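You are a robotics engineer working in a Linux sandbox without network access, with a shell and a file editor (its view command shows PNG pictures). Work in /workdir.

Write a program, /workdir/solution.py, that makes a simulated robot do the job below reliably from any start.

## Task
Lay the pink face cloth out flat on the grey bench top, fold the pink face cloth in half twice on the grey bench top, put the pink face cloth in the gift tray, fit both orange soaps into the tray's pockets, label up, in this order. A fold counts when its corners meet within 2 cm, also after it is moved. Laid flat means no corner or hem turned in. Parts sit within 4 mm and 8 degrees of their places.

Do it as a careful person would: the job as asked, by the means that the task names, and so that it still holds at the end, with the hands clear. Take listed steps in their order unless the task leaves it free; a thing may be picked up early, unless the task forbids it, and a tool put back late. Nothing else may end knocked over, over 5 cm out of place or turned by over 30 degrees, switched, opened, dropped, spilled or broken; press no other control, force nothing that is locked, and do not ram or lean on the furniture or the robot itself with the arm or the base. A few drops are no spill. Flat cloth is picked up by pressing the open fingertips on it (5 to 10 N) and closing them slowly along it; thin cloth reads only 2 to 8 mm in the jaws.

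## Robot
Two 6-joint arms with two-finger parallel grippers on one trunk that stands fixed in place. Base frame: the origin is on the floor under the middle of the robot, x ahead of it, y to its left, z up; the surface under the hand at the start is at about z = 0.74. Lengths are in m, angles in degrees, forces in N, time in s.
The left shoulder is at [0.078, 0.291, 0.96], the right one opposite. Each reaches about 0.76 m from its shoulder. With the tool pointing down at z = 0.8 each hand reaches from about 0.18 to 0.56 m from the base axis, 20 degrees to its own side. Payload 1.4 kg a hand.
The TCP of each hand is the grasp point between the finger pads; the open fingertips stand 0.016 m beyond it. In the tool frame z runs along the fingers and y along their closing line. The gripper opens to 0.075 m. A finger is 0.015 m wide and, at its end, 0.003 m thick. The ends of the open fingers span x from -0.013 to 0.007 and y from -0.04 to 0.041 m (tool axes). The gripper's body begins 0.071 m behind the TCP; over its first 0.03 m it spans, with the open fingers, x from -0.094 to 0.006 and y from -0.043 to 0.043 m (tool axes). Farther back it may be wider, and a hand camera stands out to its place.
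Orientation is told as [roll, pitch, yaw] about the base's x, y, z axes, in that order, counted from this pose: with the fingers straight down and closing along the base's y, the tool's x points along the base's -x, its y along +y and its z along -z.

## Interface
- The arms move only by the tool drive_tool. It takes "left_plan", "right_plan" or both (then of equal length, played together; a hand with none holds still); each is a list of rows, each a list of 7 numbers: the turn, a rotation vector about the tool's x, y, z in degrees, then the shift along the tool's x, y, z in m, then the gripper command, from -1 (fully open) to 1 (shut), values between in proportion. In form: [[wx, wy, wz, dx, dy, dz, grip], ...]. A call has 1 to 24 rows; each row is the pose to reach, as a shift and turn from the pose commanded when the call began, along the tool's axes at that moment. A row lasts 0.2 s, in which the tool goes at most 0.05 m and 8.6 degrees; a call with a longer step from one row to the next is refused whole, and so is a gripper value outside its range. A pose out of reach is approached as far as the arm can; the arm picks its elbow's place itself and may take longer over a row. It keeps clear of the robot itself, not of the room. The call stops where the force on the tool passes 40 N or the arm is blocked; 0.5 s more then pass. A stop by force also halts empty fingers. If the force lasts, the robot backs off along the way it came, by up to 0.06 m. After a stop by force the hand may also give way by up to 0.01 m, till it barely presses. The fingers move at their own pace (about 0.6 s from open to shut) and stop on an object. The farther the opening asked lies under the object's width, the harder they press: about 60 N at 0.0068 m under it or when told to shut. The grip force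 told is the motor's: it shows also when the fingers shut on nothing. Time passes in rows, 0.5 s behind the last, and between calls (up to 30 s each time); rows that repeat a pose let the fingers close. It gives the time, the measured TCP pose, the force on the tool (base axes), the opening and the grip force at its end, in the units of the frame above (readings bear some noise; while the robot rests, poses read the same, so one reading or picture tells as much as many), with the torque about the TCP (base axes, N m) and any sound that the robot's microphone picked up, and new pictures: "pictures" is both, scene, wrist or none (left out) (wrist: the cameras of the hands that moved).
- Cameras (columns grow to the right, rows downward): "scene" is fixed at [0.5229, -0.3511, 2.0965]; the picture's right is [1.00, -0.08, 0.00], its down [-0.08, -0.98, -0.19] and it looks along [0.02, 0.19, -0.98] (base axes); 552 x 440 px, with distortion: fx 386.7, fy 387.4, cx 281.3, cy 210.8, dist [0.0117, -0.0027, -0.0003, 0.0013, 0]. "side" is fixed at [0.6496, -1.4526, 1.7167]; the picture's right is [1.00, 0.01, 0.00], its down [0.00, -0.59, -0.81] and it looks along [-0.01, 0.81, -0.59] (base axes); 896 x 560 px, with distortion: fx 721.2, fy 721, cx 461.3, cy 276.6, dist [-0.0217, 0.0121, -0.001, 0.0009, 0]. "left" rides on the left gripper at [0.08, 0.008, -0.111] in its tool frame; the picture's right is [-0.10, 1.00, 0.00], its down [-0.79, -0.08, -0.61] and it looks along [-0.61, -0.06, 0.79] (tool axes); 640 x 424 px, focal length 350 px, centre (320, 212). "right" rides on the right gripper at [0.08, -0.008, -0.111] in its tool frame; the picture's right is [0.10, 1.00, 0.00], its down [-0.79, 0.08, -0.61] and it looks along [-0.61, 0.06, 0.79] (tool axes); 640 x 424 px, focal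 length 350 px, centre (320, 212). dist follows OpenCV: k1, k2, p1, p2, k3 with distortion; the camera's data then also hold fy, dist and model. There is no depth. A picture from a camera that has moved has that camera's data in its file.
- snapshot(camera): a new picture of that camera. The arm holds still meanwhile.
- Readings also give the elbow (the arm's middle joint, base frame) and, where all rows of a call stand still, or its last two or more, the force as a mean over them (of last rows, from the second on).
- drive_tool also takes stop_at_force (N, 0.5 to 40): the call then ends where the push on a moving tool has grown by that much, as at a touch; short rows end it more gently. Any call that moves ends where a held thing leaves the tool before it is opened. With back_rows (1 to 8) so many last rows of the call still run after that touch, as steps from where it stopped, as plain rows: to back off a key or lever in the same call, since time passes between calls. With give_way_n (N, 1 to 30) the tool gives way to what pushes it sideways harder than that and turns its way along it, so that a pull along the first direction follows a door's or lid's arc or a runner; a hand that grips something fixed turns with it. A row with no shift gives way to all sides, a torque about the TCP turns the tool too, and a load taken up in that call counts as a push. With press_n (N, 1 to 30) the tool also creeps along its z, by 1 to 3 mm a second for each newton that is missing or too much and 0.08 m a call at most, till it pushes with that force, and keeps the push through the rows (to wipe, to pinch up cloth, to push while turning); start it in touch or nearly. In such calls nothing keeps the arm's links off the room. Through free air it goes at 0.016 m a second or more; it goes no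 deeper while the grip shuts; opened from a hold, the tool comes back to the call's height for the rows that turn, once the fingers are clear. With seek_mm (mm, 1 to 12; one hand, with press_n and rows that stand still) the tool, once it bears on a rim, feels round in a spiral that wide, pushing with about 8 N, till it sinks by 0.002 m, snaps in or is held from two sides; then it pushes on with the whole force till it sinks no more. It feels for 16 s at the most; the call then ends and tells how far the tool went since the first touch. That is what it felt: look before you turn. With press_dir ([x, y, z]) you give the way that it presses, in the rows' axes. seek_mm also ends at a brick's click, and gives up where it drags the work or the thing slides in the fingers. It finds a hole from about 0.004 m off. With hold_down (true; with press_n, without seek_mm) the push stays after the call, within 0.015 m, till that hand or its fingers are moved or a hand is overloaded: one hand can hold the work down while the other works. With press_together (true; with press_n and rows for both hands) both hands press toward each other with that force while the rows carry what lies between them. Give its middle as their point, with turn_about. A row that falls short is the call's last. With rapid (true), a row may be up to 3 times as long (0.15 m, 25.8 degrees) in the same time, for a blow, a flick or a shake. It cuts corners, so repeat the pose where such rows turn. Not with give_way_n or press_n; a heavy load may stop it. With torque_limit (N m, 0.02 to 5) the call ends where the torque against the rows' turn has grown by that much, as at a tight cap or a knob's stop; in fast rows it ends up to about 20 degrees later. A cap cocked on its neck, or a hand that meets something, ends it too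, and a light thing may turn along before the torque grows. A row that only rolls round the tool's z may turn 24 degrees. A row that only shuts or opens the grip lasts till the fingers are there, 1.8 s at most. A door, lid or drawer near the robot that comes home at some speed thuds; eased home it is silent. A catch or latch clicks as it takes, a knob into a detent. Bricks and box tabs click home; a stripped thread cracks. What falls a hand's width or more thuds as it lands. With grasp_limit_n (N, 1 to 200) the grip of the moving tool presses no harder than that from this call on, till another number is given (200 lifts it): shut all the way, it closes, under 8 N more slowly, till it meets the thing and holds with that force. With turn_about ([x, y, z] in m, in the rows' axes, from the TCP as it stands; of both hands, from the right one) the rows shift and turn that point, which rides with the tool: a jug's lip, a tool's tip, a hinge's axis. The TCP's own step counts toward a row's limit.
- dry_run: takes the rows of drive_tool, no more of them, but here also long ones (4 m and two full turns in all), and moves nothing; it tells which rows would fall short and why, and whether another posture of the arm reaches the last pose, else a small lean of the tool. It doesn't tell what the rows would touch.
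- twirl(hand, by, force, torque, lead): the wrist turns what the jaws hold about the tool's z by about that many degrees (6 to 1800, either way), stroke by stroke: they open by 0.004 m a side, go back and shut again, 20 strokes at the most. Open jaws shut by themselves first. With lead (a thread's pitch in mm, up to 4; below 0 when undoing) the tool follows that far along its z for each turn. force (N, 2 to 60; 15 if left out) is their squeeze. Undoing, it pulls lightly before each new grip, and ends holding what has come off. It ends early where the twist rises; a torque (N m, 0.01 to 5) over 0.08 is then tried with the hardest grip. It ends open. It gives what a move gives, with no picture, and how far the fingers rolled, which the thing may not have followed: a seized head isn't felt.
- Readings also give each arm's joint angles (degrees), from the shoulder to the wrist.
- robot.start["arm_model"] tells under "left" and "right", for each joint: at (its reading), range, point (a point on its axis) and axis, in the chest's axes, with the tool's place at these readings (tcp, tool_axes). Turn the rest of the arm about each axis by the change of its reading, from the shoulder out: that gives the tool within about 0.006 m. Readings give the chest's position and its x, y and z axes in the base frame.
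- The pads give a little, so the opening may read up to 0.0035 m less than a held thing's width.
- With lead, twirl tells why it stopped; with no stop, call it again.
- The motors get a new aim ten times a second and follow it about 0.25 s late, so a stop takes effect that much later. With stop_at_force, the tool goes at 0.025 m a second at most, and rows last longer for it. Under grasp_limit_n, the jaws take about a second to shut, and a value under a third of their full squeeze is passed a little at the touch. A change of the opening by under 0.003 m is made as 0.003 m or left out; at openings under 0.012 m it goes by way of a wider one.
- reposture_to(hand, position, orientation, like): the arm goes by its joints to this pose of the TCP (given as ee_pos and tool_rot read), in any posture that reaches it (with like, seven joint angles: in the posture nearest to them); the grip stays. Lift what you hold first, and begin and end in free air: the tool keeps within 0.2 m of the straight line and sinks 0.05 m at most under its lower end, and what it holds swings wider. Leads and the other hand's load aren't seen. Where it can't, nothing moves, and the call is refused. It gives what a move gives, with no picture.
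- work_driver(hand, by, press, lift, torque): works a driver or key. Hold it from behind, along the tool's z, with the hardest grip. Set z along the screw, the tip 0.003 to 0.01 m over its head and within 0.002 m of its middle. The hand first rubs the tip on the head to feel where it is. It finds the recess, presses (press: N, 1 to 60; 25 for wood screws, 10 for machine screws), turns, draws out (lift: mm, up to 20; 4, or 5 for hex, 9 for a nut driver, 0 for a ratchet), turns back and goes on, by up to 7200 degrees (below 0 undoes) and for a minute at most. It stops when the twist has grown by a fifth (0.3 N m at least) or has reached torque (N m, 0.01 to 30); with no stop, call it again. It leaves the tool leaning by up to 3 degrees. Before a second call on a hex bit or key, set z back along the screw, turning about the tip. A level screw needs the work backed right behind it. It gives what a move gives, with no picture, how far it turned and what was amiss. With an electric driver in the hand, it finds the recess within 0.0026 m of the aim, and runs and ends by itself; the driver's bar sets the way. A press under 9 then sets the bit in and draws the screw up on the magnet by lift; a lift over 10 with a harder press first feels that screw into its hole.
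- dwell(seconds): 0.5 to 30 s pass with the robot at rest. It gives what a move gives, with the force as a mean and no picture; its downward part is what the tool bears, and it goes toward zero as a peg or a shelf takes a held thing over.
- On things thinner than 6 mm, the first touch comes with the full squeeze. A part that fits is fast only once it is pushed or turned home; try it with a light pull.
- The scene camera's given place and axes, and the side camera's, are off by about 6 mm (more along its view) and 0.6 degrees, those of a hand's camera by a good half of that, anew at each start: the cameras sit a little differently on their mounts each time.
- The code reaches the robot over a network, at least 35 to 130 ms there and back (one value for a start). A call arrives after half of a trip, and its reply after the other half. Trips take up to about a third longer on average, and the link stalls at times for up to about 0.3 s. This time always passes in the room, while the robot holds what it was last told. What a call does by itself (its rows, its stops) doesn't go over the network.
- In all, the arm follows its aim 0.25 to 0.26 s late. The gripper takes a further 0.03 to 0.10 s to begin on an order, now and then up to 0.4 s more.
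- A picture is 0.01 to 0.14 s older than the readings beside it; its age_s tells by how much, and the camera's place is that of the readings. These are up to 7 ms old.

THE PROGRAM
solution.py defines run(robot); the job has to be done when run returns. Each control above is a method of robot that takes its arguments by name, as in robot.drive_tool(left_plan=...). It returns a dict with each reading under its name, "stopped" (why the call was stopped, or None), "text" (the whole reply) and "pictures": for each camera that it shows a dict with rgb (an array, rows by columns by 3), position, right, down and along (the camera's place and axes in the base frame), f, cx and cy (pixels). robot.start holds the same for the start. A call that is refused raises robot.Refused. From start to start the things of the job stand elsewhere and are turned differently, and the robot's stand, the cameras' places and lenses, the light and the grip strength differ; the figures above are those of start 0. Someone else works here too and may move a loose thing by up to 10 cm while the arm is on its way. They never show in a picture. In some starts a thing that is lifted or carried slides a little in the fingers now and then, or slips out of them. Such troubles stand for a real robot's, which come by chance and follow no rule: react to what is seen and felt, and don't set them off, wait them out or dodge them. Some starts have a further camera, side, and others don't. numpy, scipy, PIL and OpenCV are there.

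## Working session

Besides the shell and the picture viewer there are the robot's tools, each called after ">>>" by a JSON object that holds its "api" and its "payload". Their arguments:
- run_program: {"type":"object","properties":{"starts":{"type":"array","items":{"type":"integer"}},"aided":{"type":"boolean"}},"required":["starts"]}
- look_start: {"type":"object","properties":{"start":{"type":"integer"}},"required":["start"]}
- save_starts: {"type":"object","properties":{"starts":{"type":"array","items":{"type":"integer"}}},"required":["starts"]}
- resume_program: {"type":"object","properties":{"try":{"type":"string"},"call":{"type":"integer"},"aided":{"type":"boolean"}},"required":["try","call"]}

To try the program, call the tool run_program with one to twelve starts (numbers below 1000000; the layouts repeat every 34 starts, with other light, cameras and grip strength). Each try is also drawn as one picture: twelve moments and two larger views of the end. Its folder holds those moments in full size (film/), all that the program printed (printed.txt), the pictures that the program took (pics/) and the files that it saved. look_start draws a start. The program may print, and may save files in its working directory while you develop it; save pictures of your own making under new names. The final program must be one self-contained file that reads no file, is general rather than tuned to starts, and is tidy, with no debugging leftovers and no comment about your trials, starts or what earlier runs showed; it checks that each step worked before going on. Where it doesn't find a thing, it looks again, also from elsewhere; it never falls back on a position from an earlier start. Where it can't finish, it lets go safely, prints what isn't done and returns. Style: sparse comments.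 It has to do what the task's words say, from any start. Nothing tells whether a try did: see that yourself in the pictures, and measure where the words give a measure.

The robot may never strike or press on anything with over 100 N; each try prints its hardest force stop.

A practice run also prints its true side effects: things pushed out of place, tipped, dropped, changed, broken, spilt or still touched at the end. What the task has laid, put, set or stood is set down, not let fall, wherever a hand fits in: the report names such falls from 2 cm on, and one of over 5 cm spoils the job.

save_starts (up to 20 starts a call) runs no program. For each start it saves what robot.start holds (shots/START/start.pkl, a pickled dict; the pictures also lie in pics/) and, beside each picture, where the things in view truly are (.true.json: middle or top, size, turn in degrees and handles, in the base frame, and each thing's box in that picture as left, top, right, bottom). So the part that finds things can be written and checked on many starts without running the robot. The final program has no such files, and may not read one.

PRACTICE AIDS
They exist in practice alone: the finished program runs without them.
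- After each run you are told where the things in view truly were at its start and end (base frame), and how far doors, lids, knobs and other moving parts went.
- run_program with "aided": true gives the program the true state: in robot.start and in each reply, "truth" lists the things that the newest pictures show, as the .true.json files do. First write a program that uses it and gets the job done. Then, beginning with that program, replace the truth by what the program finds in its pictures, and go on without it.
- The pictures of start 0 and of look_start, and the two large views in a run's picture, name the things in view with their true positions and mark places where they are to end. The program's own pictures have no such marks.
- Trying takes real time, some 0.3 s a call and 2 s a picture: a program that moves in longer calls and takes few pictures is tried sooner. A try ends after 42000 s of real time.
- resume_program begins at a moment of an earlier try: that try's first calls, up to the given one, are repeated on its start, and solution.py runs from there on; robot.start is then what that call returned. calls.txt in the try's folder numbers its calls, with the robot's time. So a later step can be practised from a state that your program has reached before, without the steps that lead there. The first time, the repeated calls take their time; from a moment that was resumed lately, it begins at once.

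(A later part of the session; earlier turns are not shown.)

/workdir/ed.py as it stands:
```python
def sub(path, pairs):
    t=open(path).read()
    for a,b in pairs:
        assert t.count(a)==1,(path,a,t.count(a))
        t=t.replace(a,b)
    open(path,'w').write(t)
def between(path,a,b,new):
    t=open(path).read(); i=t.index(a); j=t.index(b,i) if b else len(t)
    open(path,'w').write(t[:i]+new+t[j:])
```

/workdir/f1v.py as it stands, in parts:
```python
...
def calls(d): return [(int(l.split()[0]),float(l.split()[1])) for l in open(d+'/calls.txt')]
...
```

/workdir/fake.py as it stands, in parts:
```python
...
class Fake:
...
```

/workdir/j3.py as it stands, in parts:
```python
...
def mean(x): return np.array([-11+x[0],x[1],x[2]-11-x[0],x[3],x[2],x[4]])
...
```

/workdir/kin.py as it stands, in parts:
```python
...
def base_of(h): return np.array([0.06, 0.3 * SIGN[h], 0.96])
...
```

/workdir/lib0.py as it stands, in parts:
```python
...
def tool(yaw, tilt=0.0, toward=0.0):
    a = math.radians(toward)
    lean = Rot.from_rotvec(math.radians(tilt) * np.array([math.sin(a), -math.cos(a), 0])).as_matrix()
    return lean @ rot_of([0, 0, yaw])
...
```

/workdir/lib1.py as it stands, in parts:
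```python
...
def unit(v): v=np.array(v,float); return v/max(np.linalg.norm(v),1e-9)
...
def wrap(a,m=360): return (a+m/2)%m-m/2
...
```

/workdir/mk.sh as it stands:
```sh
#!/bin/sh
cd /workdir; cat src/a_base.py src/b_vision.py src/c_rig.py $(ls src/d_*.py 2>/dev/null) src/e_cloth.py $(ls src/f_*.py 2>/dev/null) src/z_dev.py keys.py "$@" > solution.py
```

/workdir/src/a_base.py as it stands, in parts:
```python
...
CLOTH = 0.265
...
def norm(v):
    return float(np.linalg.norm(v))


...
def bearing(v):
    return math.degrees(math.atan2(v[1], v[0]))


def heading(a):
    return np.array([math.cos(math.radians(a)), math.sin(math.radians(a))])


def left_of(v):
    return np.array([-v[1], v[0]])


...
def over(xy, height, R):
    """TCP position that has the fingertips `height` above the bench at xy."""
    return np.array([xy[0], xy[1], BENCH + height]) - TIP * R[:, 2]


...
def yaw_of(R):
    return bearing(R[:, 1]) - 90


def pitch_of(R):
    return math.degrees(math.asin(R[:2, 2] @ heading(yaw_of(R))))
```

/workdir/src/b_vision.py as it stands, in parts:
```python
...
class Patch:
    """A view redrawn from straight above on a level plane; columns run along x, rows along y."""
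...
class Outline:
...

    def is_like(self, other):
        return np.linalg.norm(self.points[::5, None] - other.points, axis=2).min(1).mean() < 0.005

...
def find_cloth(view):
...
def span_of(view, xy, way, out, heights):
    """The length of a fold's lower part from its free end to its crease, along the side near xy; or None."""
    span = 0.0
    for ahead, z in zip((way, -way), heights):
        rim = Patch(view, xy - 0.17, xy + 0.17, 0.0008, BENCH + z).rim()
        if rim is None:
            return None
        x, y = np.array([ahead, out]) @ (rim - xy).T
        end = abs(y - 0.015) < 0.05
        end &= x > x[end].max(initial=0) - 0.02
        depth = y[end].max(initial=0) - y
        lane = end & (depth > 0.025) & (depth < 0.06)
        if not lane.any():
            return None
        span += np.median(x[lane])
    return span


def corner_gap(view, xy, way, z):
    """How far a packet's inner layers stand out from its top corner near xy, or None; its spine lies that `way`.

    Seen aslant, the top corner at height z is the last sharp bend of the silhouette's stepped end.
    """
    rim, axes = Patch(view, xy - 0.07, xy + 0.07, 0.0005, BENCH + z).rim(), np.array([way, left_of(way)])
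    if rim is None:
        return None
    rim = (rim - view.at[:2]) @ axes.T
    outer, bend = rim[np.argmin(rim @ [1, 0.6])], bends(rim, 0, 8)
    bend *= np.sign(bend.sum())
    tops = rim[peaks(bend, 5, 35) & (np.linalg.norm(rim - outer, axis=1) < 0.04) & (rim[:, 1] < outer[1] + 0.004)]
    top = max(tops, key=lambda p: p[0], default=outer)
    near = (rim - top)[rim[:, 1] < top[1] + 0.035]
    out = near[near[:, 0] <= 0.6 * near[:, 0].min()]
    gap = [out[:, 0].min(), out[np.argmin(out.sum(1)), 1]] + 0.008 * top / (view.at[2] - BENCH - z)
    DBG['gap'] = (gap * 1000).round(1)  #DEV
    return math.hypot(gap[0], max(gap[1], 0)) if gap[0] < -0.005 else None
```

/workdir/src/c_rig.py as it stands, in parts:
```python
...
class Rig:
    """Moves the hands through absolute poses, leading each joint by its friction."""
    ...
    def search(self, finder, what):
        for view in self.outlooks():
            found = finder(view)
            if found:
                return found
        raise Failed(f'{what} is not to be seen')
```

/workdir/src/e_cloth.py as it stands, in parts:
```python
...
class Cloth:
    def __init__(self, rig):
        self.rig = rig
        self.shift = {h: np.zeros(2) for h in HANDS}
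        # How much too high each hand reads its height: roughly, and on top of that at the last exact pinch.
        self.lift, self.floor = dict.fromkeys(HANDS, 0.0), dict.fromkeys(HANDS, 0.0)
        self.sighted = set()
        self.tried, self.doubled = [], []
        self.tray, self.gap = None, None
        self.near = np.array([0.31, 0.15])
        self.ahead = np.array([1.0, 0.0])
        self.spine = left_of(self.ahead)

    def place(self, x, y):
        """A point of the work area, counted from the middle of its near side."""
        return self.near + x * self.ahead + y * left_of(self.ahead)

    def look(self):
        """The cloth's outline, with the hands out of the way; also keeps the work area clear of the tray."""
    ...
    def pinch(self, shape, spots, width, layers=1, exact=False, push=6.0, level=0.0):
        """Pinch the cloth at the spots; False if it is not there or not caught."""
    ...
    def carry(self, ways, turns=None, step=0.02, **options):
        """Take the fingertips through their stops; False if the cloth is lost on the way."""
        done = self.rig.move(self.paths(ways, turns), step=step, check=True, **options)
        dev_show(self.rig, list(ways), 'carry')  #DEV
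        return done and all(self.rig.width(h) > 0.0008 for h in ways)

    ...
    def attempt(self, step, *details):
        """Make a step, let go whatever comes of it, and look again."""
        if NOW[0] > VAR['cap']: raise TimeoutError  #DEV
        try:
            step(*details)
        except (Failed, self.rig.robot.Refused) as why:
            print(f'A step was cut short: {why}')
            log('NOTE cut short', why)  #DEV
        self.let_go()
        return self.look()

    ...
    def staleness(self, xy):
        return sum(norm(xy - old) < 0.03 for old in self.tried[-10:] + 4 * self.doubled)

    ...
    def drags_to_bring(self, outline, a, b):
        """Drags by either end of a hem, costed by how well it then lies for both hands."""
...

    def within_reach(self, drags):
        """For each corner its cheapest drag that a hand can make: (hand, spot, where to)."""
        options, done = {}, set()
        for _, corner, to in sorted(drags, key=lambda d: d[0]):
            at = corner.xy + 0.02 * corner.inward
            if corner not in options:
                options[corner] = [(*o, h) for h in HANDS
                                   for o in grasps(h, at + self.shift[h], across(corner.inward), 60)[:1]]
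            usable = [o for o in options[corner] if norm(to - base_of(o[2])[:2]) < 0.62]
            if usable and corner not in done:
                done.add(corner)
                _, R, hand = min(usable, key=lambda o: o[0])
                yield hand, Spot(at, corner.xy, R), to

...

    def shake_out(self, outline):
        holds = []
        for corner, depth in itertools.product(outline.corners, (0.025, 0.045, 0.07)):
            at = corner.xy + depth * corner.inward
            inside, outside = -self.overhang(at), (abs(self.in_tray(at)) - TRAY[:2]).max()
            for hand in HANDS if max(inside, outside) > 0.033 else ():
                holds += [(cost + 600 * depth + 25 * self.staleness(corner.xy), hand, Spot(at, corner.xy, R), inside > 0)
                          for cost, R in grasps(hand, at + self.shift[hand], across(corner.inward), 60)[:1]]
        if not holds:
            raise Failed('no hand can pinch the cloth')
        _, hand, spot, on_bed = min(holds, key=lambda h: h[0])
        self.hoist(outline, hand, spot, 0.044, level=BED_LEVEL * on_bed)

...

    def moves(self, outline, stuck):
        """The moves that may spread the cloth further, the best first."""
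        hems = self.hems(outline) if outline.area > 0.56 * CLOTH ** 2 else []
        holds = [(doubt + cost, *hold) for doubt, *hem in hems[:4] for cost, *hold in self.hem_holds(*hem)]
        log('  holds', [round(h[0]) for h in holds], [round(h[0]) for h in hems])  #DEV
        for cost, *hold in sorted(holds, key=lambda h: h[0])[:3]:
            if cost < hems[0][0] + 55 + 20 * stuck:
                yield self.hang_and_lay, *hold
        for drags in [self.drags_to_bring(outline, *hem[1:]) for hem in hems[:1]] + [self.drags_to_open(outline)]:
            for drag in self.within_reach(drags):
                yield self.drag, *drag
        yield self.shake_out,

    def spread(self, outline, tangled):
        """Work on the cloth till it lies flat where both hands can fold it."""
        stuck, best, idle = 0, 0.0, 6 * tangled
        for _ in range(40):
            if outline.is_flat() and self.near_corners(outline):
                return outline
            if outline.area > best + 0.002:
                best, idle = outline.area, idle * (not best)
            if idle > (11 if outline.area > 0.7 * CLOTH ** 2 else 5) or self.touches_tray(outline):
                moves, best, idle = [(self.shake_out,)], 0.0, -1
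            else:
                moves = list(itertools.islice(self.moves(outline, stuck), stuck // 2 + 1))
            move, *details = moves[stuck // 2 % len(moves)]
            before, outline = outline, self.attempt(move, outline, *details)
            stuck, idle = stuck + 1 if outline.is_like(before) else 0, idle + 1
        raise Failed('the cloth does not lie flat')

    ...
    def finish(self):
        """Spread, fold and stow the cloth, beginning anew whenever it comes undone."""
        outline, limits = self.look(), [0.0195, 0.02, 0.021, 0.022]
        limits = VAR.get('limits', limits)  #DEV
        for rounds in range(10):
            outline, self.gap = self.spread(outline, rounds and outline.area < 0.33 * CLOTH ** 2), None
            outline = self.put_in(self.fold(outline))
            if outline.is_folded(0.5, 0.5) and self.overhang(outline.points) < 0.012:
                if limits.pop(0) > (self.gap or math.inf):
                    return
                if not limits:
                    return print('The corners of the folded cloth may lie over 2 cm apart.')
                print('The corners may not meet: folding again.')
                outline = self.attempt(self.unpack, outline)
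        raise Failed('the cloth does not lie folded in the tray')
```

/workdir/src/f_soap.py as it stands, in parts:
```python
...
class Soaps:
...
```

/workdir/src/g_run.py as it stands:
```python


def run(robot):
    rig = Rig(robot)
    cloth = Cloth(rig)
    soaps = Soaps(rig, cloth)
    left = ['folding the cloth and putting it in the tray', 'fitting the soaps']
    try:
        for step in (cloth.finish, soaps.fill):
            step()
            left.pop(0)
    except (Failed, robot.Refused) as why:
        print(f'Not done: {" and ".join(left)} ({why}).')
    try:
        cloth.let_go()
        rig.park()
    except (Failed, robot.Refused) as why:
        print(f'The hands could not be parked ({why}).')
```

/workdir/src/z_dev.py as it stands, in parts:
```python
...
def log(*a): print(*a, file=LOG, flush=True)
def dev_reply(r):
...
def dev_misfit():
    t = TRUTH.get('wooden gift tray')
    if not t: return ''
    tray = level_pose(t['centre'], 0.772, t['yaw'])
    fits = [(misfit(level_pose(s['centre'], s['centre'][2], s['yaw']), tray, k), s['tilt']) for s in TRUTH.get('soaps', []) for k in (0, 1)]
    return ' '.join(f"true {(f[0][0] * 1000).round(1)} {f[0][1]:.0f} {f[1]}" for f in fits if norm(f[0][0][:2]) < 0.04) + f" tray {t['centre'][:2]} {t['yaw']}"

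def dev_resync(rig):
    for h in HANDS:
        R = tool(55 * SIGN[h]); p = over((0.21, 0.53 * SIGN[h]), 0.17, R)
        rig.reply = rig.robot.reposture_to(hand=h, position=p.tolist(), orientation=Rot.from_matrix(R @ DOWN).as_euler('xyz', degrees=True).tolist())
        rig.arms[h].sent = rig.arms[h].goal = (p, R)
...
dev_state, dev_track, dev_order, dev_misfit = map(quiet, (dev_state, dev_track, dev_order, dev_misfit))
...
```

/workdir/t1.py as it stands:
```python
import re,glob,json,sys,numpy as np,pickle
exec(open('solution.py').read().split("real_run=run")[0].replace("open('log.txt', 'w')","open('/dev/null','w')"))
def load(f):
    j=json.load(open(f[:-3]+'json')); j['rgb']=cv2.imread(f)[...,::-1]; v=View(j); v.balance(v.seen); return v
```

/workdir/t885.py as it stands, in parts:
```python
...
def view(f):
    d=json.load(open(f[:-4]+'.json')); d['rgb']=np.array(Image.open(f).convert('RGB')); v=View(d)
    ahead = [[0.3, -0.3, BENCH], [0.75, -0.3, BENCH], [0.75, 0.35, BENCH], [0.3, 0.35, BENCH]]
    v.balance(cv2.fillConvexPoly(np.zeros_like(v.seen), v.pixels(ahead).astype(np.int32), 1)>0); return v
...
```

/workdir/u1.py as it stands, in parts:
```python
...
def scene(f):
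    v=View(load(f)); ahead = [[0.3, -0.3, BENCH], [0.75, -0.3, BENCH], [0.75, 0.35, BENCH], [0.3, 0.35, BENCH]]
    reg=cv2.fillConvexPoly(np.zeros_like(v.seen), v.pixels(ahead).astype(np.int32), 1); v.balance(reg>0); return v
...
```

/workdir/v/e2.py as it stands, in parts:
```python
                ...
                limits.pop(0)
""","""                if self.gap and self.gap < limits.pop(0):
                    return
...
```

View /workdir/v/o2.png

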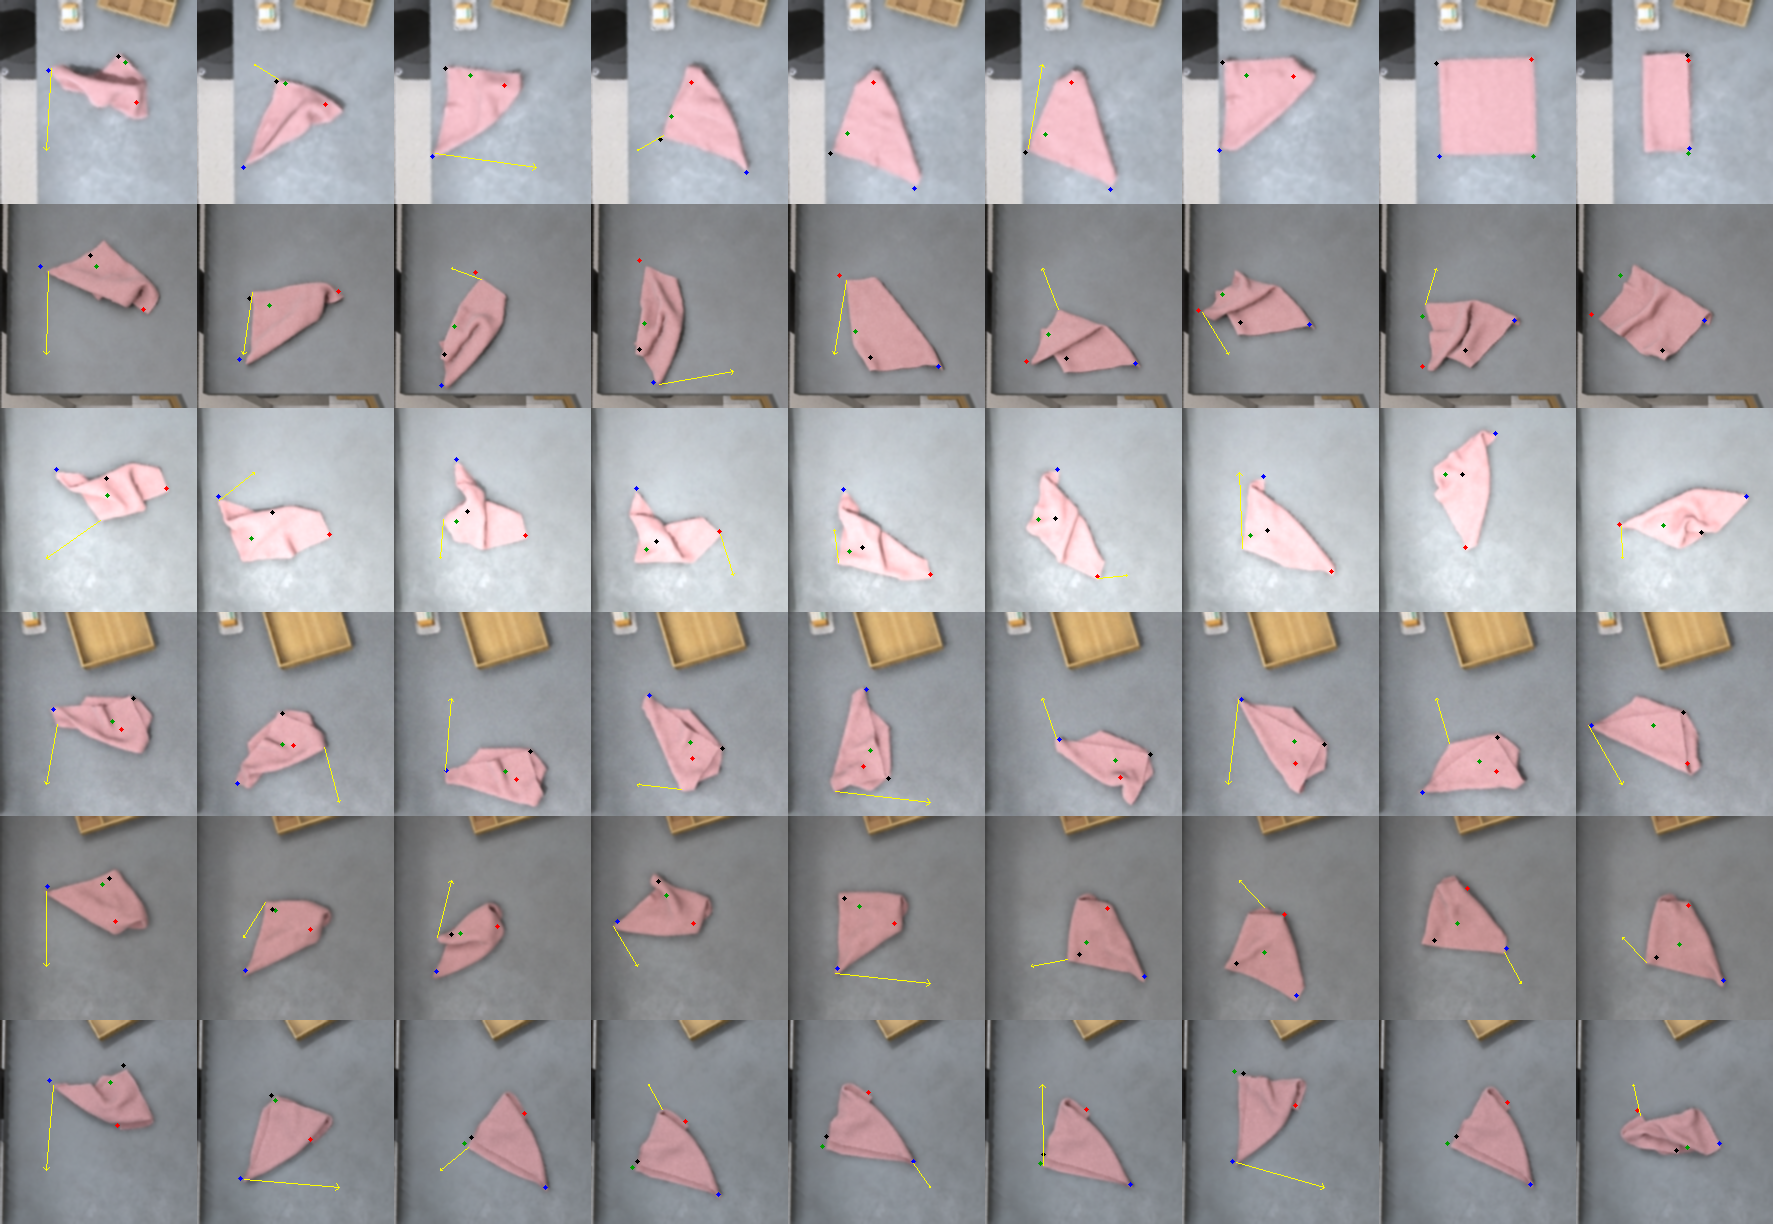

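```bash
cd /workdir; cat > v/e3.py <<'E'
import sys; sys.path.insert(0,'.')
from ed import *
sub('src/e_cloth.py',[("""    def within_reach(self, drags):
""","""    def drags_to_peel(self, outline):
        \"\"\"Drags back over the cloth, by the square corners, which may be two that lie on each other.\"\"\"
        drags = []
        for corner, x, y in itertools.product(outline.corners, np.arange(-0.03, 0.3, 0.04), np.arange(-0.12, 0.25, 0.04)):
            way = self.place(x, y) - corner.xy
            if unit(way) @ corner.inward > 0.6 and norm(way) > 0.2:
                cost = abs(corner.angle - 90) - 100 * unit(way) @ corner.inward + 200 * abs(norm(way) - 0.36)
                drags.append((cost + 10 * self.staleness(corner.xy), corner, corner.xy + way))
        return drags

    def within_reach(self, drags, depth=0.02):
"""),("""            at = corner.xy + 0.02 * corner.inward
            if corner not in options""","""            at = corner.xy + depth * corner.inward
            if corner not in options"""),
("""    def shake_out(self, outline):
""","""    def peel(self, outline, hand, spot, to):
        \"\"\"Pinch the top layer alone and turn it over.\"\"\"
        self.tried.append(spot.mark)
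        log('PULL peel', hand, spot.mark, to)  #DEV
        if self.pinch(outline.points, {hand: spot}, 0.032, 3, push=4.0, level=0.002):
            azimuths = [bearing(xy - base_of(hand)[:2]) for xy in (spot.at, to)]
            turn = tool(azimuths[1] + np.clip(wrap(yaw_of(spot.R) - azimuths[1]), -95, 95))
            if self.carry({hand: [(spot.at, 0.03)]}, {hand: spot.R}):
                self.carry({hand: [(spot.at + f * (to - spot.at), z) for f, z in ((0.3, 0.11), (0.6, 0.11), (1, 0.02), (1, 0.007))]},
                           {hand: turn}, 0.03)

    def shake_out(self, outline):
"""),("""    def moves(self, outline, stuck):
""","""    def moves(self, outline, stuck, idle):
"""),("""        for drags in [self.drags_to_bring(""","""        if idle % 2 and idle > 2 - VAR.get('peel', 0) and outline.area < 0.6 * CLOTH ** 2:
            for drag in itertools.islice(self.within_reach(self.drags_to_peel(outline), 0.038), 1):
                yield self.peel, *drag
        for drags in [self.drags_to_bring("""),("self.moves(outline, stuck), stuck","self.moves(outline, stuck, idle), stuck")])
E
cp src/e_cloth.py v/e_cloth_094.py; python3 v/e3.py; cat > src/x58.py <<'E'
def run(robot):
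    dev_reply(robot.start); VAR['cap']=NOW[0]+130; VAR['peel']=2
    rig=Rig(robot); dev_resync(rig); job=Cloth(rig)
    try:
        o=job.look()
        for d in job.within_reach(job.drags_to_peel(o),0.038):
            o=job.attempt(job.peel,o,*d); break
        job.spread(o,0)
    except TimeoutError: pass
    except Exception: log('  | EXC',traceback.format_exc()[-600:])
    log('END',NOW[0])
E
./mk.sh src/x58.py; for s in 261 270 271; do grep snapshot runs/094_start$s/calls.txt | tr '\n' ' '; echo; done
```

```text
3 3.6 s snapshot 19 29.7 s snapshot 48 75.5 s snapshot 105 146.1 s snapshot 160 209.6 s snapshot 184 247.3 s snapshot 198 262.0 s snapshot 218 306.6 s snapshot 235 330.9 s snapshot 252 356.7 s snapshot 269 382.1 s snapshot 286 404.4 s snapshot 304 435.9 s snapshot 320 461.2 s snapshot 336 496.9 s snapshot 354 531.3 s snapshot 370 556.0 s snapshot 386 587.1 s snapshot 404 622.5 s snapshot 422 645.4 s snapshot 
3 3.1 s snapshot 19 30.5 s snapshot 41 69.8 s snapshot 90 133.7 s snapshot 144 198.9 s snapshot 167 234.0 s snapshot 181 249.5 s snapshot 203 292.3 s snapshot 220 319.9 s snapshot 237 347.1 s snapshot 253 373.3 s snapshot 269 396.1 s snapshot 287 426.8 s snapshot 303 453.5 s snapshot 322 494.5 s snapshot 340 521.7 s snapshot 356 551.5 s snapshot 372 581.6 s snapshot 388 608.7 s snapshot 404 634.7 s snapshot 421 667.8 s snapshot 
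3 3.4 s snapshot 19 27.9 s snapshot 41 71.3 s snapshot 60 108.0 s snapshot 115 175.8 s snapshot 170 239.3 s snapshot 195 274.2 s snapshot 209 289.0 s snapshot 229 327.8 s snapshot 245 355.4 s snapshot 261 379.0 s snapshot 277 412.7 s snapshot 293 437.2 s snapshot 310 464.7 s snapshot 327 489.6 s snapshot 343 513.9 s snapshot 363 551.2 s snapshot 381 583.6 s snapshot 398 616.6 s snapshot 414 639.1 s snapshot 430 664.5 s snapshot 
```

>>> {"api": "resume_program", "payload": {"try": "094_start261", "call": 235, "aided": true}}

```text
start 261: the program ran to its end; ended at 470 s after 86 calls; force stops 1, the hardest at 40 N; side effects: none; picture: runs/095_start261/film.png
truly, at the start (base frame, m): pink face cloth middle [0.656, 0.208, 0.756], its own corners [[0.648, 0.233, 0.743], [0.528, 0.194, 0.746], [0.586, 0.108, 0.744], [0.743, 0.146, 0.743]], 42% lying open; grey bench top top [0.595, -0.23, 0.74], turned -90.0 degrees; gift tray top [0.546, -0.365, 0.745], turned -137.0 degrees; wooden gift tray middle [0.523, -0.386, 0.756], turned -137.0 degrees; lemongrass guest soap middle [0.285, -0.326, 0.754], turned -90.0 degrees; lemongrass guest soap middle [0.285, -0.404, 0.754], turned -90.0 degrees; white soap tray middle [0.285, -0.365, 0.744], turned -90.0 degrees
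truly, at the end (base frame, m): pink face cloth middle [0.515, 0.257, 0.746], its own corners [[0.401, 0.285, 0.75], [0.378, 0.142, 0.747], [0.644, 0.13, 0.746], [0.551, 0.286, 0.753]], 78% lying open; grey bench top top [0.595, -0.23, 0.74], turned -90.0 degrees; gift tray top [0.546, -0.365, 0.745], turned -137.0 degrees; wooden gift tray middle [0.523, -0.386, 0.756], turned -137.0 degrees; lemongrass guest soap middle [0.285, -0.326, 0.754], turned -90.0 degrees; lemongrass guest soap middle [0.285, -0.404, 0.754], turned -90.0 degrees; white soap tray middle [0.285, -0.365, 0.744], turned -90.0 degrees
```

```bash
cd /workdir; ls -t runs | head -3
```

```text
095_start261
094_start265
094_start271
```

```bash
cd /workdir; d=runs/095_start261; grep -E "^(LOOK|PULL|LAY|NOTE|SHAKE)|pinch|stopped|EXC" $d/log.txt | cut -c1-190; cat > t6.py <<'E'
exec(open('t1.py').read())
ims=[]
for f in sorted(glob.glob(sys.argv[1]+'/pics/*scene.png')):
    P=Patch(load(f),(0.15,-0.15),(0.75,0.45),0.0025); ims.append(np.clip(P.rgb,0,255).astype(np.uint8)[...,::-1])
cv2.imwrite('v/o1.png',np.hstack(ims[-7:]))
E
python3 t6.py $d
```

```text
LOOK t=331/715 area=0.44 angles=[85, 44, 115] open=0.45 top=0.772 oc=[[0.277, 0.314, 0.757], [0.351, 0.076, 0.745], [0.491, 0.157, 0.743], [0.365, 0.066, 0.743]]
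PULL peel left [0.546 0.118] [0.28 0.19]
  pinch   t=349 l p=[0.523 0.137 0.764] e=[2.6 1.  5.6] rot=[ 0. -8. -7.] F=[-10.   3.   8.] w=0.0068 ff=22.8
LOOK t=360/794 area=0.33 angles=[60, 114, 48, 110, 123, 117] open=0.33 top=0.791 oc=[[0.268, 0.331, 0.76], [0.336, 0.097, 0.743], [0.329, 0.243, 0.783], [0.285, 0.114, 0.75]]
PULL left [0.282 0.105] [0.31 0.03]
  | ['stopped in row 8 (left hand): the held thing left the tool; the commanded pose is now the measured one']
  pinch   t=374 l p=[0.288 0.135 0.759] e=[-0.1  1.   2.5] rot=[ 0. -0. 67.] F=[-3.  2. 13.] w=0.007 ff=21.9
LOOK t=384/852 area=0.31 angles=[101, 123, 46, 114, 137] open=0.32 top=0.79 oc=[[0.281, 0.265, 0.763], [0.338, 0.026, 0.744], [0.339, 0.162, 0.779], [0.331, 0.03, 0.753]]
PULL peel left [0.24  0.155] [0.56 0.03]
  pinch   t=400 l p=[0.279 0.147 0.765] e=[0.8 1.2 5.9] rot=[  0.   4. -37.] F=[ 0. -2. 11.] w=0.0052 ff=14.1
LOOK t=413/939 area=0.47 angles=[140, 92, 44, 88] open=0.48 top=0.778 oc=[[0.358, 0.224, 0.763], [0.391, -0.014, 0.747], [0.63, 0.043, 0.745], [0.401, -0.005, 0.756]]
PULL left [0.355 0.213] [0.28 0.27]
  pinch   t=435 l p=[0.374 0.201 0.755] e=[-1.6 -4.2 -2.3] rot=[ -0.  -0. -44.] F=[-0.  0.  8.] w=0.0068 ff=14.7
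LOOK t=444/999 area=0.47 angles=[140, 90, 42, 94] open=0.49 top=0.777 oc=[[0.282, 0.29, 0.76], [0.334, 0.048, 0.747], [0.571, 0.125, 0.745], [0.347, 0.054, 0.755]]
PULL peel left [0.334 0.04 ] [0.56 0.31]
  pinch   t=459 l p=[0.361 0.072 0.761] e=[ 2.8 -4.4  1.7] rot=[-1. -0. 49.] F=[1. 0. 9.] w=0.006 ff=10.0
LOOK t=470/1076 area=0.78 angles=[94, 138, 134, 101, 91] open=0.78 top=0.776 oc=[[0.401, 0.285, 0.75], [0.378, 0.142, 0.747], [0.644, 0.13, 0.746], [0.551, 0.286, 0.753]]
```

View /workdir/v/o1.png

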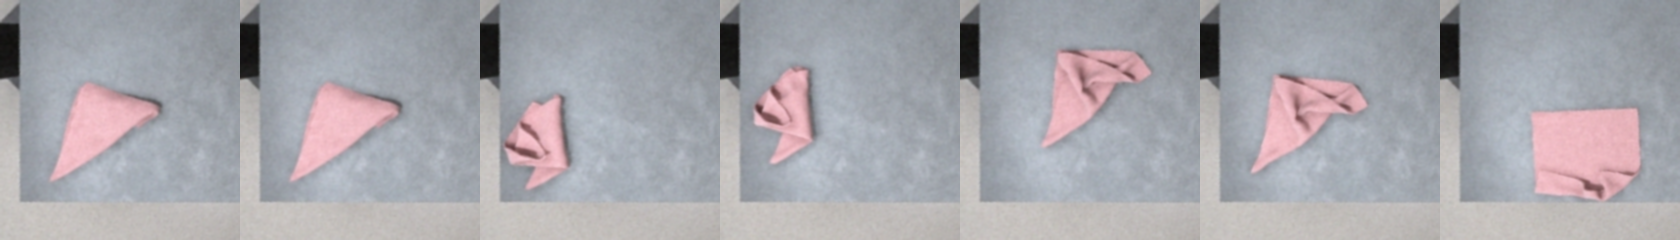

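```bash
cd /workdir; cat > t7.py <<'E'
exec(open('t1.py').read())
def pick(o):
    P=o.points[::3]; D=np.linalg.norm(P[:,None]-P,axis=2); i,j=np.unravel_index(D.argmax(),D.shape)
    n=left_of(unit(P[j]-P[i])); c=max(o.corners,key=lambda c:abs((c.xy-P[i])@n)); d=(c.xy-P[i])@n
    return c,-np.sign(d)*n,abs(d),D.max()
rows=[];N=9
for d in sorted(glob.glob(f'runs/094_start*')):
    L=open(d+'/log.txt').read().split('\n'); ev=[]; on=False
    for l in L:
        if l.startswith('SHAKE') and 'push' in l: on=True
        if on and l.startswith('LOOK'): ev.append([float(re.search(r't=(\d+)',l)[1]),np.array(eval(l.split('oc=')[1]))])
    pics=sorted(glob.glob(d+'/pics/*scene.png'))[1:]
    snaps=[t for l in open(d+'/calls.txt') if 'snapshot' in l for t in [float(l.split()[1])]]
    s=[];ims=[]
    for t,oc in ev[:N]:
        k=int(np.argmin(abs(np.array(snaps)-t))); v=load(pics[k]); o=find_cloth(v)
        c,n,h,l=pick(o); 
        P=Patch(v,(0.15,-0.15),(0.7,0.42),0.0035); im=np.clip(P.rgb,0,255).astype(np.uint8)[...,::-1].copy()
        px=lambda p: tuple(((np.array(p[:2])-P.low)/P.res).astype(int).tolist())
        for i,q in enumerate(oc): cv2.circle(im,px(q),2,[(255,0,0),(0,160,0),(0,0,255),(0,0,0)][i],-1)
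        cv2.arrowedLine(im,px(c.xy),px(c.xy+n*2*h),(0,255,255),1,tipLength=0.05); cv2.putText(im,f'{h*1000:.0f} {l*1000:.0f} {c.angle:.0f}',(2,155),0,0.4,(0,0,0))
        ims.append(im)
    ims+=[np.zeros_like(ims[0])]*(N-len(ims)); rows.append(np.hstack(ims))
cv2.imwrite('v/o1.png',np.vstack([np.hstack([a[:,:158*5],b[:,:158*5]]) for a,b in zip(rows[:6],rows[6:])]))
E
python3 t7.py
```

```text
(no output)
```

View /workdir/v/o1.png

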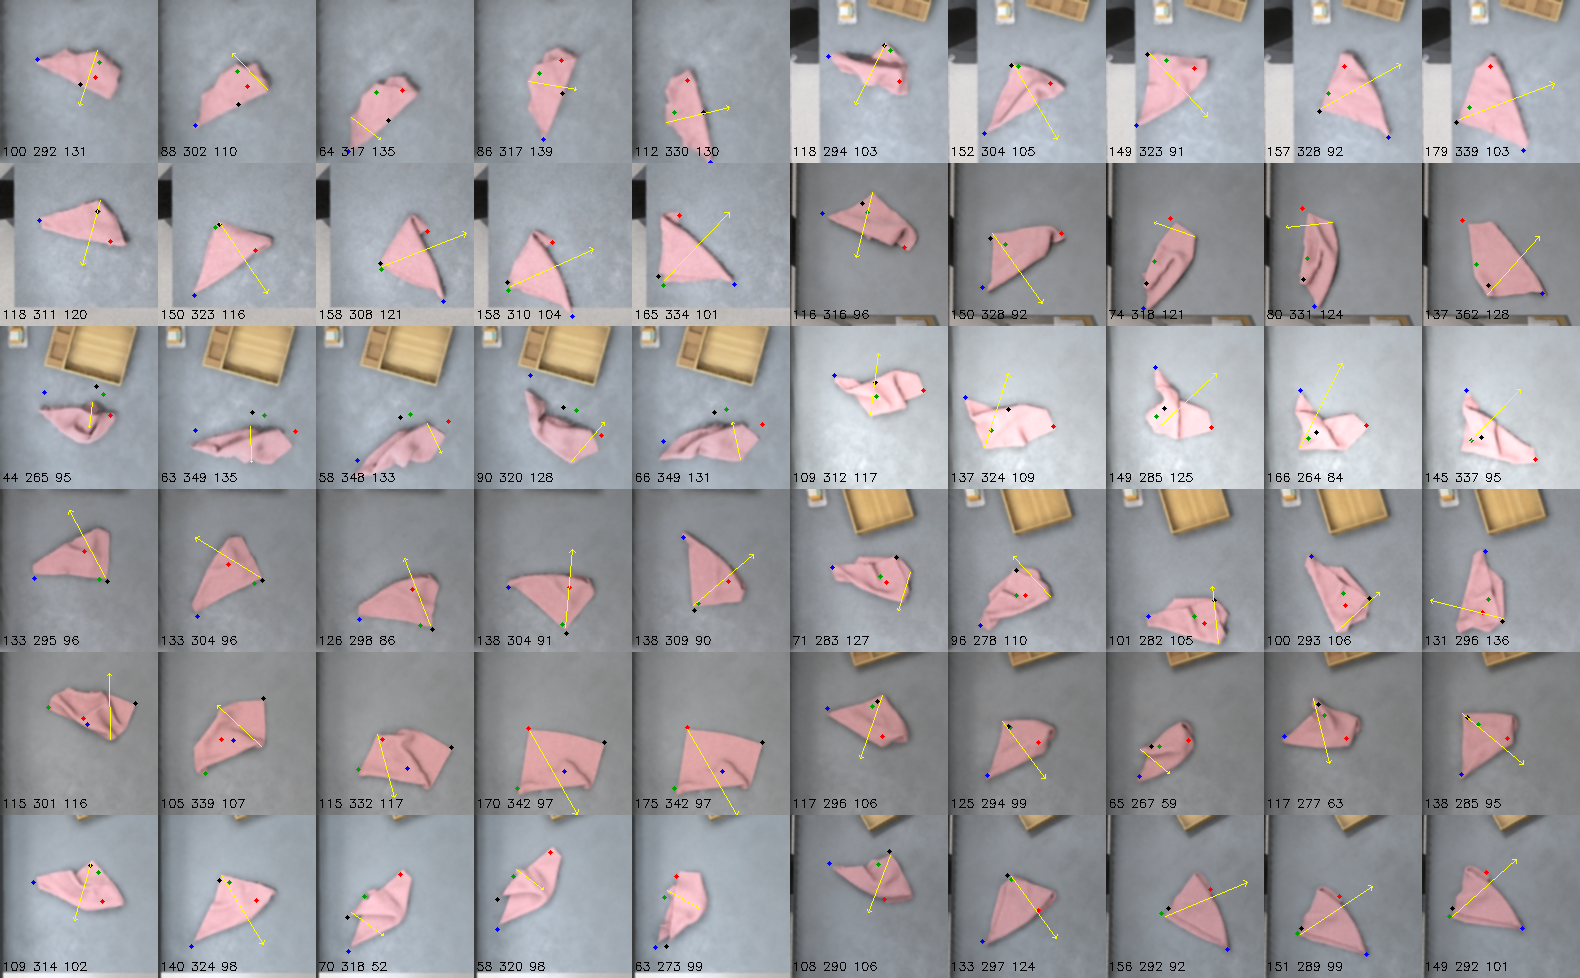

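```bash
cd /workdir; cp v/e_cloth_094.py src/e_cloth.py; cat > v/e3.py <<'E'
import sys; sys.path.insert(0,'.')
from ed import *
sub('src/b_vision.py',[("""    def is_like(self, other):
""","""    def apex(self):
        \"\"\"The corner farthest from the longest chord, and the way from it to that chord.\"\"\"
        lengths = np.linalg.norm(self.points[:, None] - self.points, axis=2)
        a, b = self.points[list(np.unravel_index(lengths.argmax(), lengths.shape))]
        normal = left_of(unit(b - a))
        corner = max(self.corners, key=lambda c: abs((a - c.xy) @ normal))
        return corner, (a - corner.xy) @ normal * normal

    def is_like(self, other):
""")])
sub('src/e_cloth.py',[("""    def within_reach(self, drags):
""","""    def drags_to_peel(self, outline):
        \"\"\"A cloth that is doubled along its diagonal opens when the upper of two corners is drawn back across it.\"\"\"
        corner, across_it = outline.apex()
        if norm(across_it) < 0.1 or outline.area > 0.6 * CLOTH ** 2:
            return []
        places = [self.place(x, y) for x in np.arange(-0.03, 0.3, 0.03) for y in np.arange(-0.13, 0.19, 0.03)]
        return [(norm(to - corner.xy - 0.36 * unit(across_it)), corner, to) for to in places
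                if (to - corner.xy) @ unit(across_it) > 0.18]

    def within_reach(self, drags, depth=0.02):
"""),("""            at = corner.xy + 0.02 * corner.inward
            if corner not in options""","""            at = corner.xy + depth * corner.inward
            if corner not in options"""),
("""    def shake_out(self, outline):
""","""    def peel(self, outline, hand, spot, to):
        \"\"\"Pinch the top layer alone and turn it over.\"\"\"
        self.tried.append(spot.mark)
        log('PEEL', hand, spot.mark, to)  #DEV
        azimuth = bearing(to - base_of(hand)[:2])
        arc = [(spot.at + f * (to - spot.at), z) for f, z in ((0.3, 0.11), (0.6, 0.11), (1, 0.02), (1, 0.007))]
        if (self.pinch(outline.points, {hand: spot}, 0.032, 3, push=4.0, level=0.002)
                and self.carry({hand: [(spot.at, 0.03)]}, {hand: spot.R})):
            self.carry({hand: arc}, {hand: tool(azimuth + np.clip(wrap(yaw_of(spot.R) - azimuth), -95, 95))}, 0.03)

    def shake_out(self, outline):
"""),("""    def moves(self, outline, stuck):
""","""    def moves(self, outline, stuck, idle):
"""),("""        for drags in [self.drags_to_bring(""","""        if idle in (2, 4) or self.last in (self.shake_out, self.unpack):
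            for drag in self.within_reach(self.drags_to_peel(outline), 0.038):
                yield self.peel, *drag
        for drags in [self.drags_to_bring("""),("self.moves(outline, stuck), stuck","self.moves(outline, stuck, idle), stuck"),
("""        if NOW[0] > VAR['cap']: raise TimeoutError  #DEV
""","""        if NOW[0] > VAR['cap']: raise TimeoutError  #DEV
        self.last = step
"""),("self.tray, self.gap = None, None","self.tray = self.gap = self.last = None")])
sub('src/b_vision.py',[("corner = max(self.corners, key=lambda c: abs((a - c.xy) @ normal))\n        return corner, (a - corner.xy) @ normal * normal",
"corner = max(self.corners, key=lambda c: abs((a - c.xy) @ normal), default=None)\n        return corner, (a - corner.xy) @ normal * normal if corner else np.zeros(2)")])
E
python3 v/e3.py; cat > src/x57.py <<'E'
real_run=run
def run(robot):
    dev_reply(robot.start); VAR['cap']=CAP; VAR['limits']=[0,0.0195,0.0205]
    Soaps.fill=lambda self:None
    fold=Cloth.fold
    def once(self,o):
        if len(VAR['limits'])<3: log('FLAT AGAIN'); raise TimeoutError
        return fold(self,o)
    Cloth.fold=once
    try: real_run(robot)
    except TimeoutError: pass
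    except Exception: log('  | EXC',traceback.format_exc()[-600:])
    log('END',NOW[0],dev_misfit())
CAP=500
E
./mk.sh src/g_run.py src/x57.py; cat > t8.py <<'E'
exec(open('t1.py').read())
class R: pass
job=Cloth(None)
for d in sorted(glob.glob(f'runs/094_start*')):
    L=open(d+'/log.txt').read().split('\n'); on=False
    for l in L:
        if l.startswith('SHAKE') and 'push' in l: on=True
        if on and l.startswith('LOOK'): t=float(re.search(r't=(\d+)',l)[1]); break
    pics=sorted(glob.glob(d+'/pics/*scene.png'))[1:]
    snaps=[t for l in open(d+'/calls.txt') if 'snapshot' in l for t in [float(l.split()[1])]]
    o=find_cloth(load(pics[int(np.argmin(abs(np.array(snaps)-t)))])); job.last=job.unpack
    m=next(job.moves(o,0,0)); print(d[-3:],m[0].__name__,m[1],m[2].mark,m[3],round(yaw_of(m[2].R)),round(pitch_of(m[2].R)))
out=[]
for run,f,P,grey in pickle.load(open('v/gate.pkl','rb')):
    v=load(f); v.grey=grey; u=heading(bearing(v.axes[0])-5.7); g=corner_gap(v,P[:,:2].mean(0),u,0.029)
    d=lambda i,j:1000*norm(P[i,:2]-P[j,:2])
    out.append((g*1000 if g else -1,max(d(i,j) for i in range(4) for j in range(4)),max(d(0,1),d(1,2),d(2,3),d(0,3))))
out=np.array(out)
for a,b in ((-2,0),(0,13),(13,16),(16,18),(18,19),(19,20),(20,21),(21,22),(22,24),(24,99)):
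    s=out[(out[:,0]>a)&(out[:,0]<=b)]; print(a,b,len(s),'strict',(s[:,1]>20.5).sum(),'adj',(s[:,2]>20.5).sum(),'>23',(s[:,1]>23).sum())
E
python3 t8.py
```

```text
260 drag left [0.28  0.062] [0.28 0.27] 8 0
261 peel left [ 0.5   -0.019] [0.4  0.32] -73 12
262 drag left [0.29 0.14] [0.31 0.03] 20 0
263 peel left [0.52  0.158] [0.34 0.02] -130 0
264 drag left [0.319 0.045] [0.28 0.27] -24 0
265 peel left [0.471 0.011] [0.37 0.32] 84 0
266 peel left [0.485 0.004] [0.34 0.32] 80 0
267 peel left [ 0.439 -0.046] [0.34 0.29] -89 4
268 drag left [0.311 0.033] [0.28 0.27] 29 0
269 drag left [0.312 0.166] [0.28 0.27] -51 0
270 peel left [0.473 0.001] [0.37 0.32] -77 4
271 peel left [ 0.502 -0.009] [0.37 0.32] -76 12
-2 0 12 strict 4 adj 2 >23 2
0 13 12 strict 0 adj 0 >23 0
13 16 19 strict 2 adj 1 >23 1
16 18 21 strict 1 adj 1 >23 1
18 19 14 strict 2 adj 1 >23 0
19 20 9 strict 0 adj 0 >23 0
20 21 11 strict 3 adj 1 >23 1
21 22 8 strict 5 adj 1 >23 0
22 24 15 strict 11 adj 8 >23 4
24 99 6 strict 4 adj 3 >23 4
```

```bash
cd /workdir; python3 - <<'E'
from ed import *
sub('src/e_cloth.py',[("[0.0195, 0.02, 0.021, 0.022]","[0.021, 0.022, 0.022]"),("limits.pop(0) > (self.gap or math.inf)","self.gap < limits.pop(0)"),("0.33 * CLOTH ** 2), None","0.33 * CLOTH ** 2), 0.0"),("self.tray = self.gap = self.last = None","self.tray, self.last, self.gap = None, None, 0.0")])
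sub('src/b_vision.py',[("near xy, or None; its spine lies that `way`.","near xy, 0 if none show; its spine lies that `way`."),("""    if rim is None:
        return None
    rim = (rim - view.at""","""    if rim is None:
        return 0.0
    rim = (rim - view.at"""),("if gap[0] < -0.005 else None","if gap[0] < -0.005 else 0.0")])
E
sed -i 's/\[0,0.0195,0.0205\]/[-1,0.0195,0.0205]/' src/x57.py; ./mk.sh src/g_run.py src/x57.py; cat >> /dev/null <<'E'
E
cat > t9.py <<'E'
exec(open('fake.py').read().split('for n in map')[0])
f=Fake(4); rig=Rig(f); job=Cloth(rig); VAR['cap']=1e9; dev_reply(f.start)
f.polys[0]=[(0.3,0.07),(0.48,-0.02),(0.58,0.14)]; job.last=job.unpack
o=job.look(); m=next(job.moves(o,0,0)); print(m); job.attempt(m[0],o,*m[1:])
E
SEQ="[0]" python3 t9.py; tail -12 log.txt | cut -c1-150
```

```text
(<bound method Cloth.peel of <Cloth object at 0x7f4b22fd3380>>, 'left', <Spot object at 0x7f4b22fd3cb0>, array([0.4 , 0.32]))
LOOK t=3/1 area=0.28 angles=[101, 48, 42] open=0.48 top=0.793 oc=[[0.624, 0.242, 0.742], [0.502, 0.247, 0.746], [0.527, 0.112, 0.743], [0.686, 0.118, 
  holds [] []
PEEL left [ 0.476 -0.017] [0.4  0.32]
  sight left [1. 5.] [0. 0.] 0.98
  sight left [0. 0.] [1. 5.] 0.98
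  pinch   t=16 l p=[0.461 0.032 0.744] e=[ -7.4   4.4 -15.1] rot=[ -2.  -7. -77.] F=[-0.  0. -1.] w=0.008 ff=50
  carry   t=17 l p=[0.469 0.027 0.787] e=[ 0.6 -0.2  1.4] rot=[  0.  -8. -77.] F=[-0.  0. -1.] w=0.008 ff=50
  carry   t=21 l p=[0.4   0.325 0.762] e=[-0.8  0.3 -0.9] rot=[ -0.   0. -77.] F=[-0.  0. -1.] w=0.008 ff=50
LOOK t=28/1 area=0.28 angles=[101, 48, 42] open=0.48 top=0.793 oc=[[0.624, 0.242, 0.742], [0.502, 0.247, 0.746], [0.527, 0.112, 0.743], [0.686, 0.118,
```

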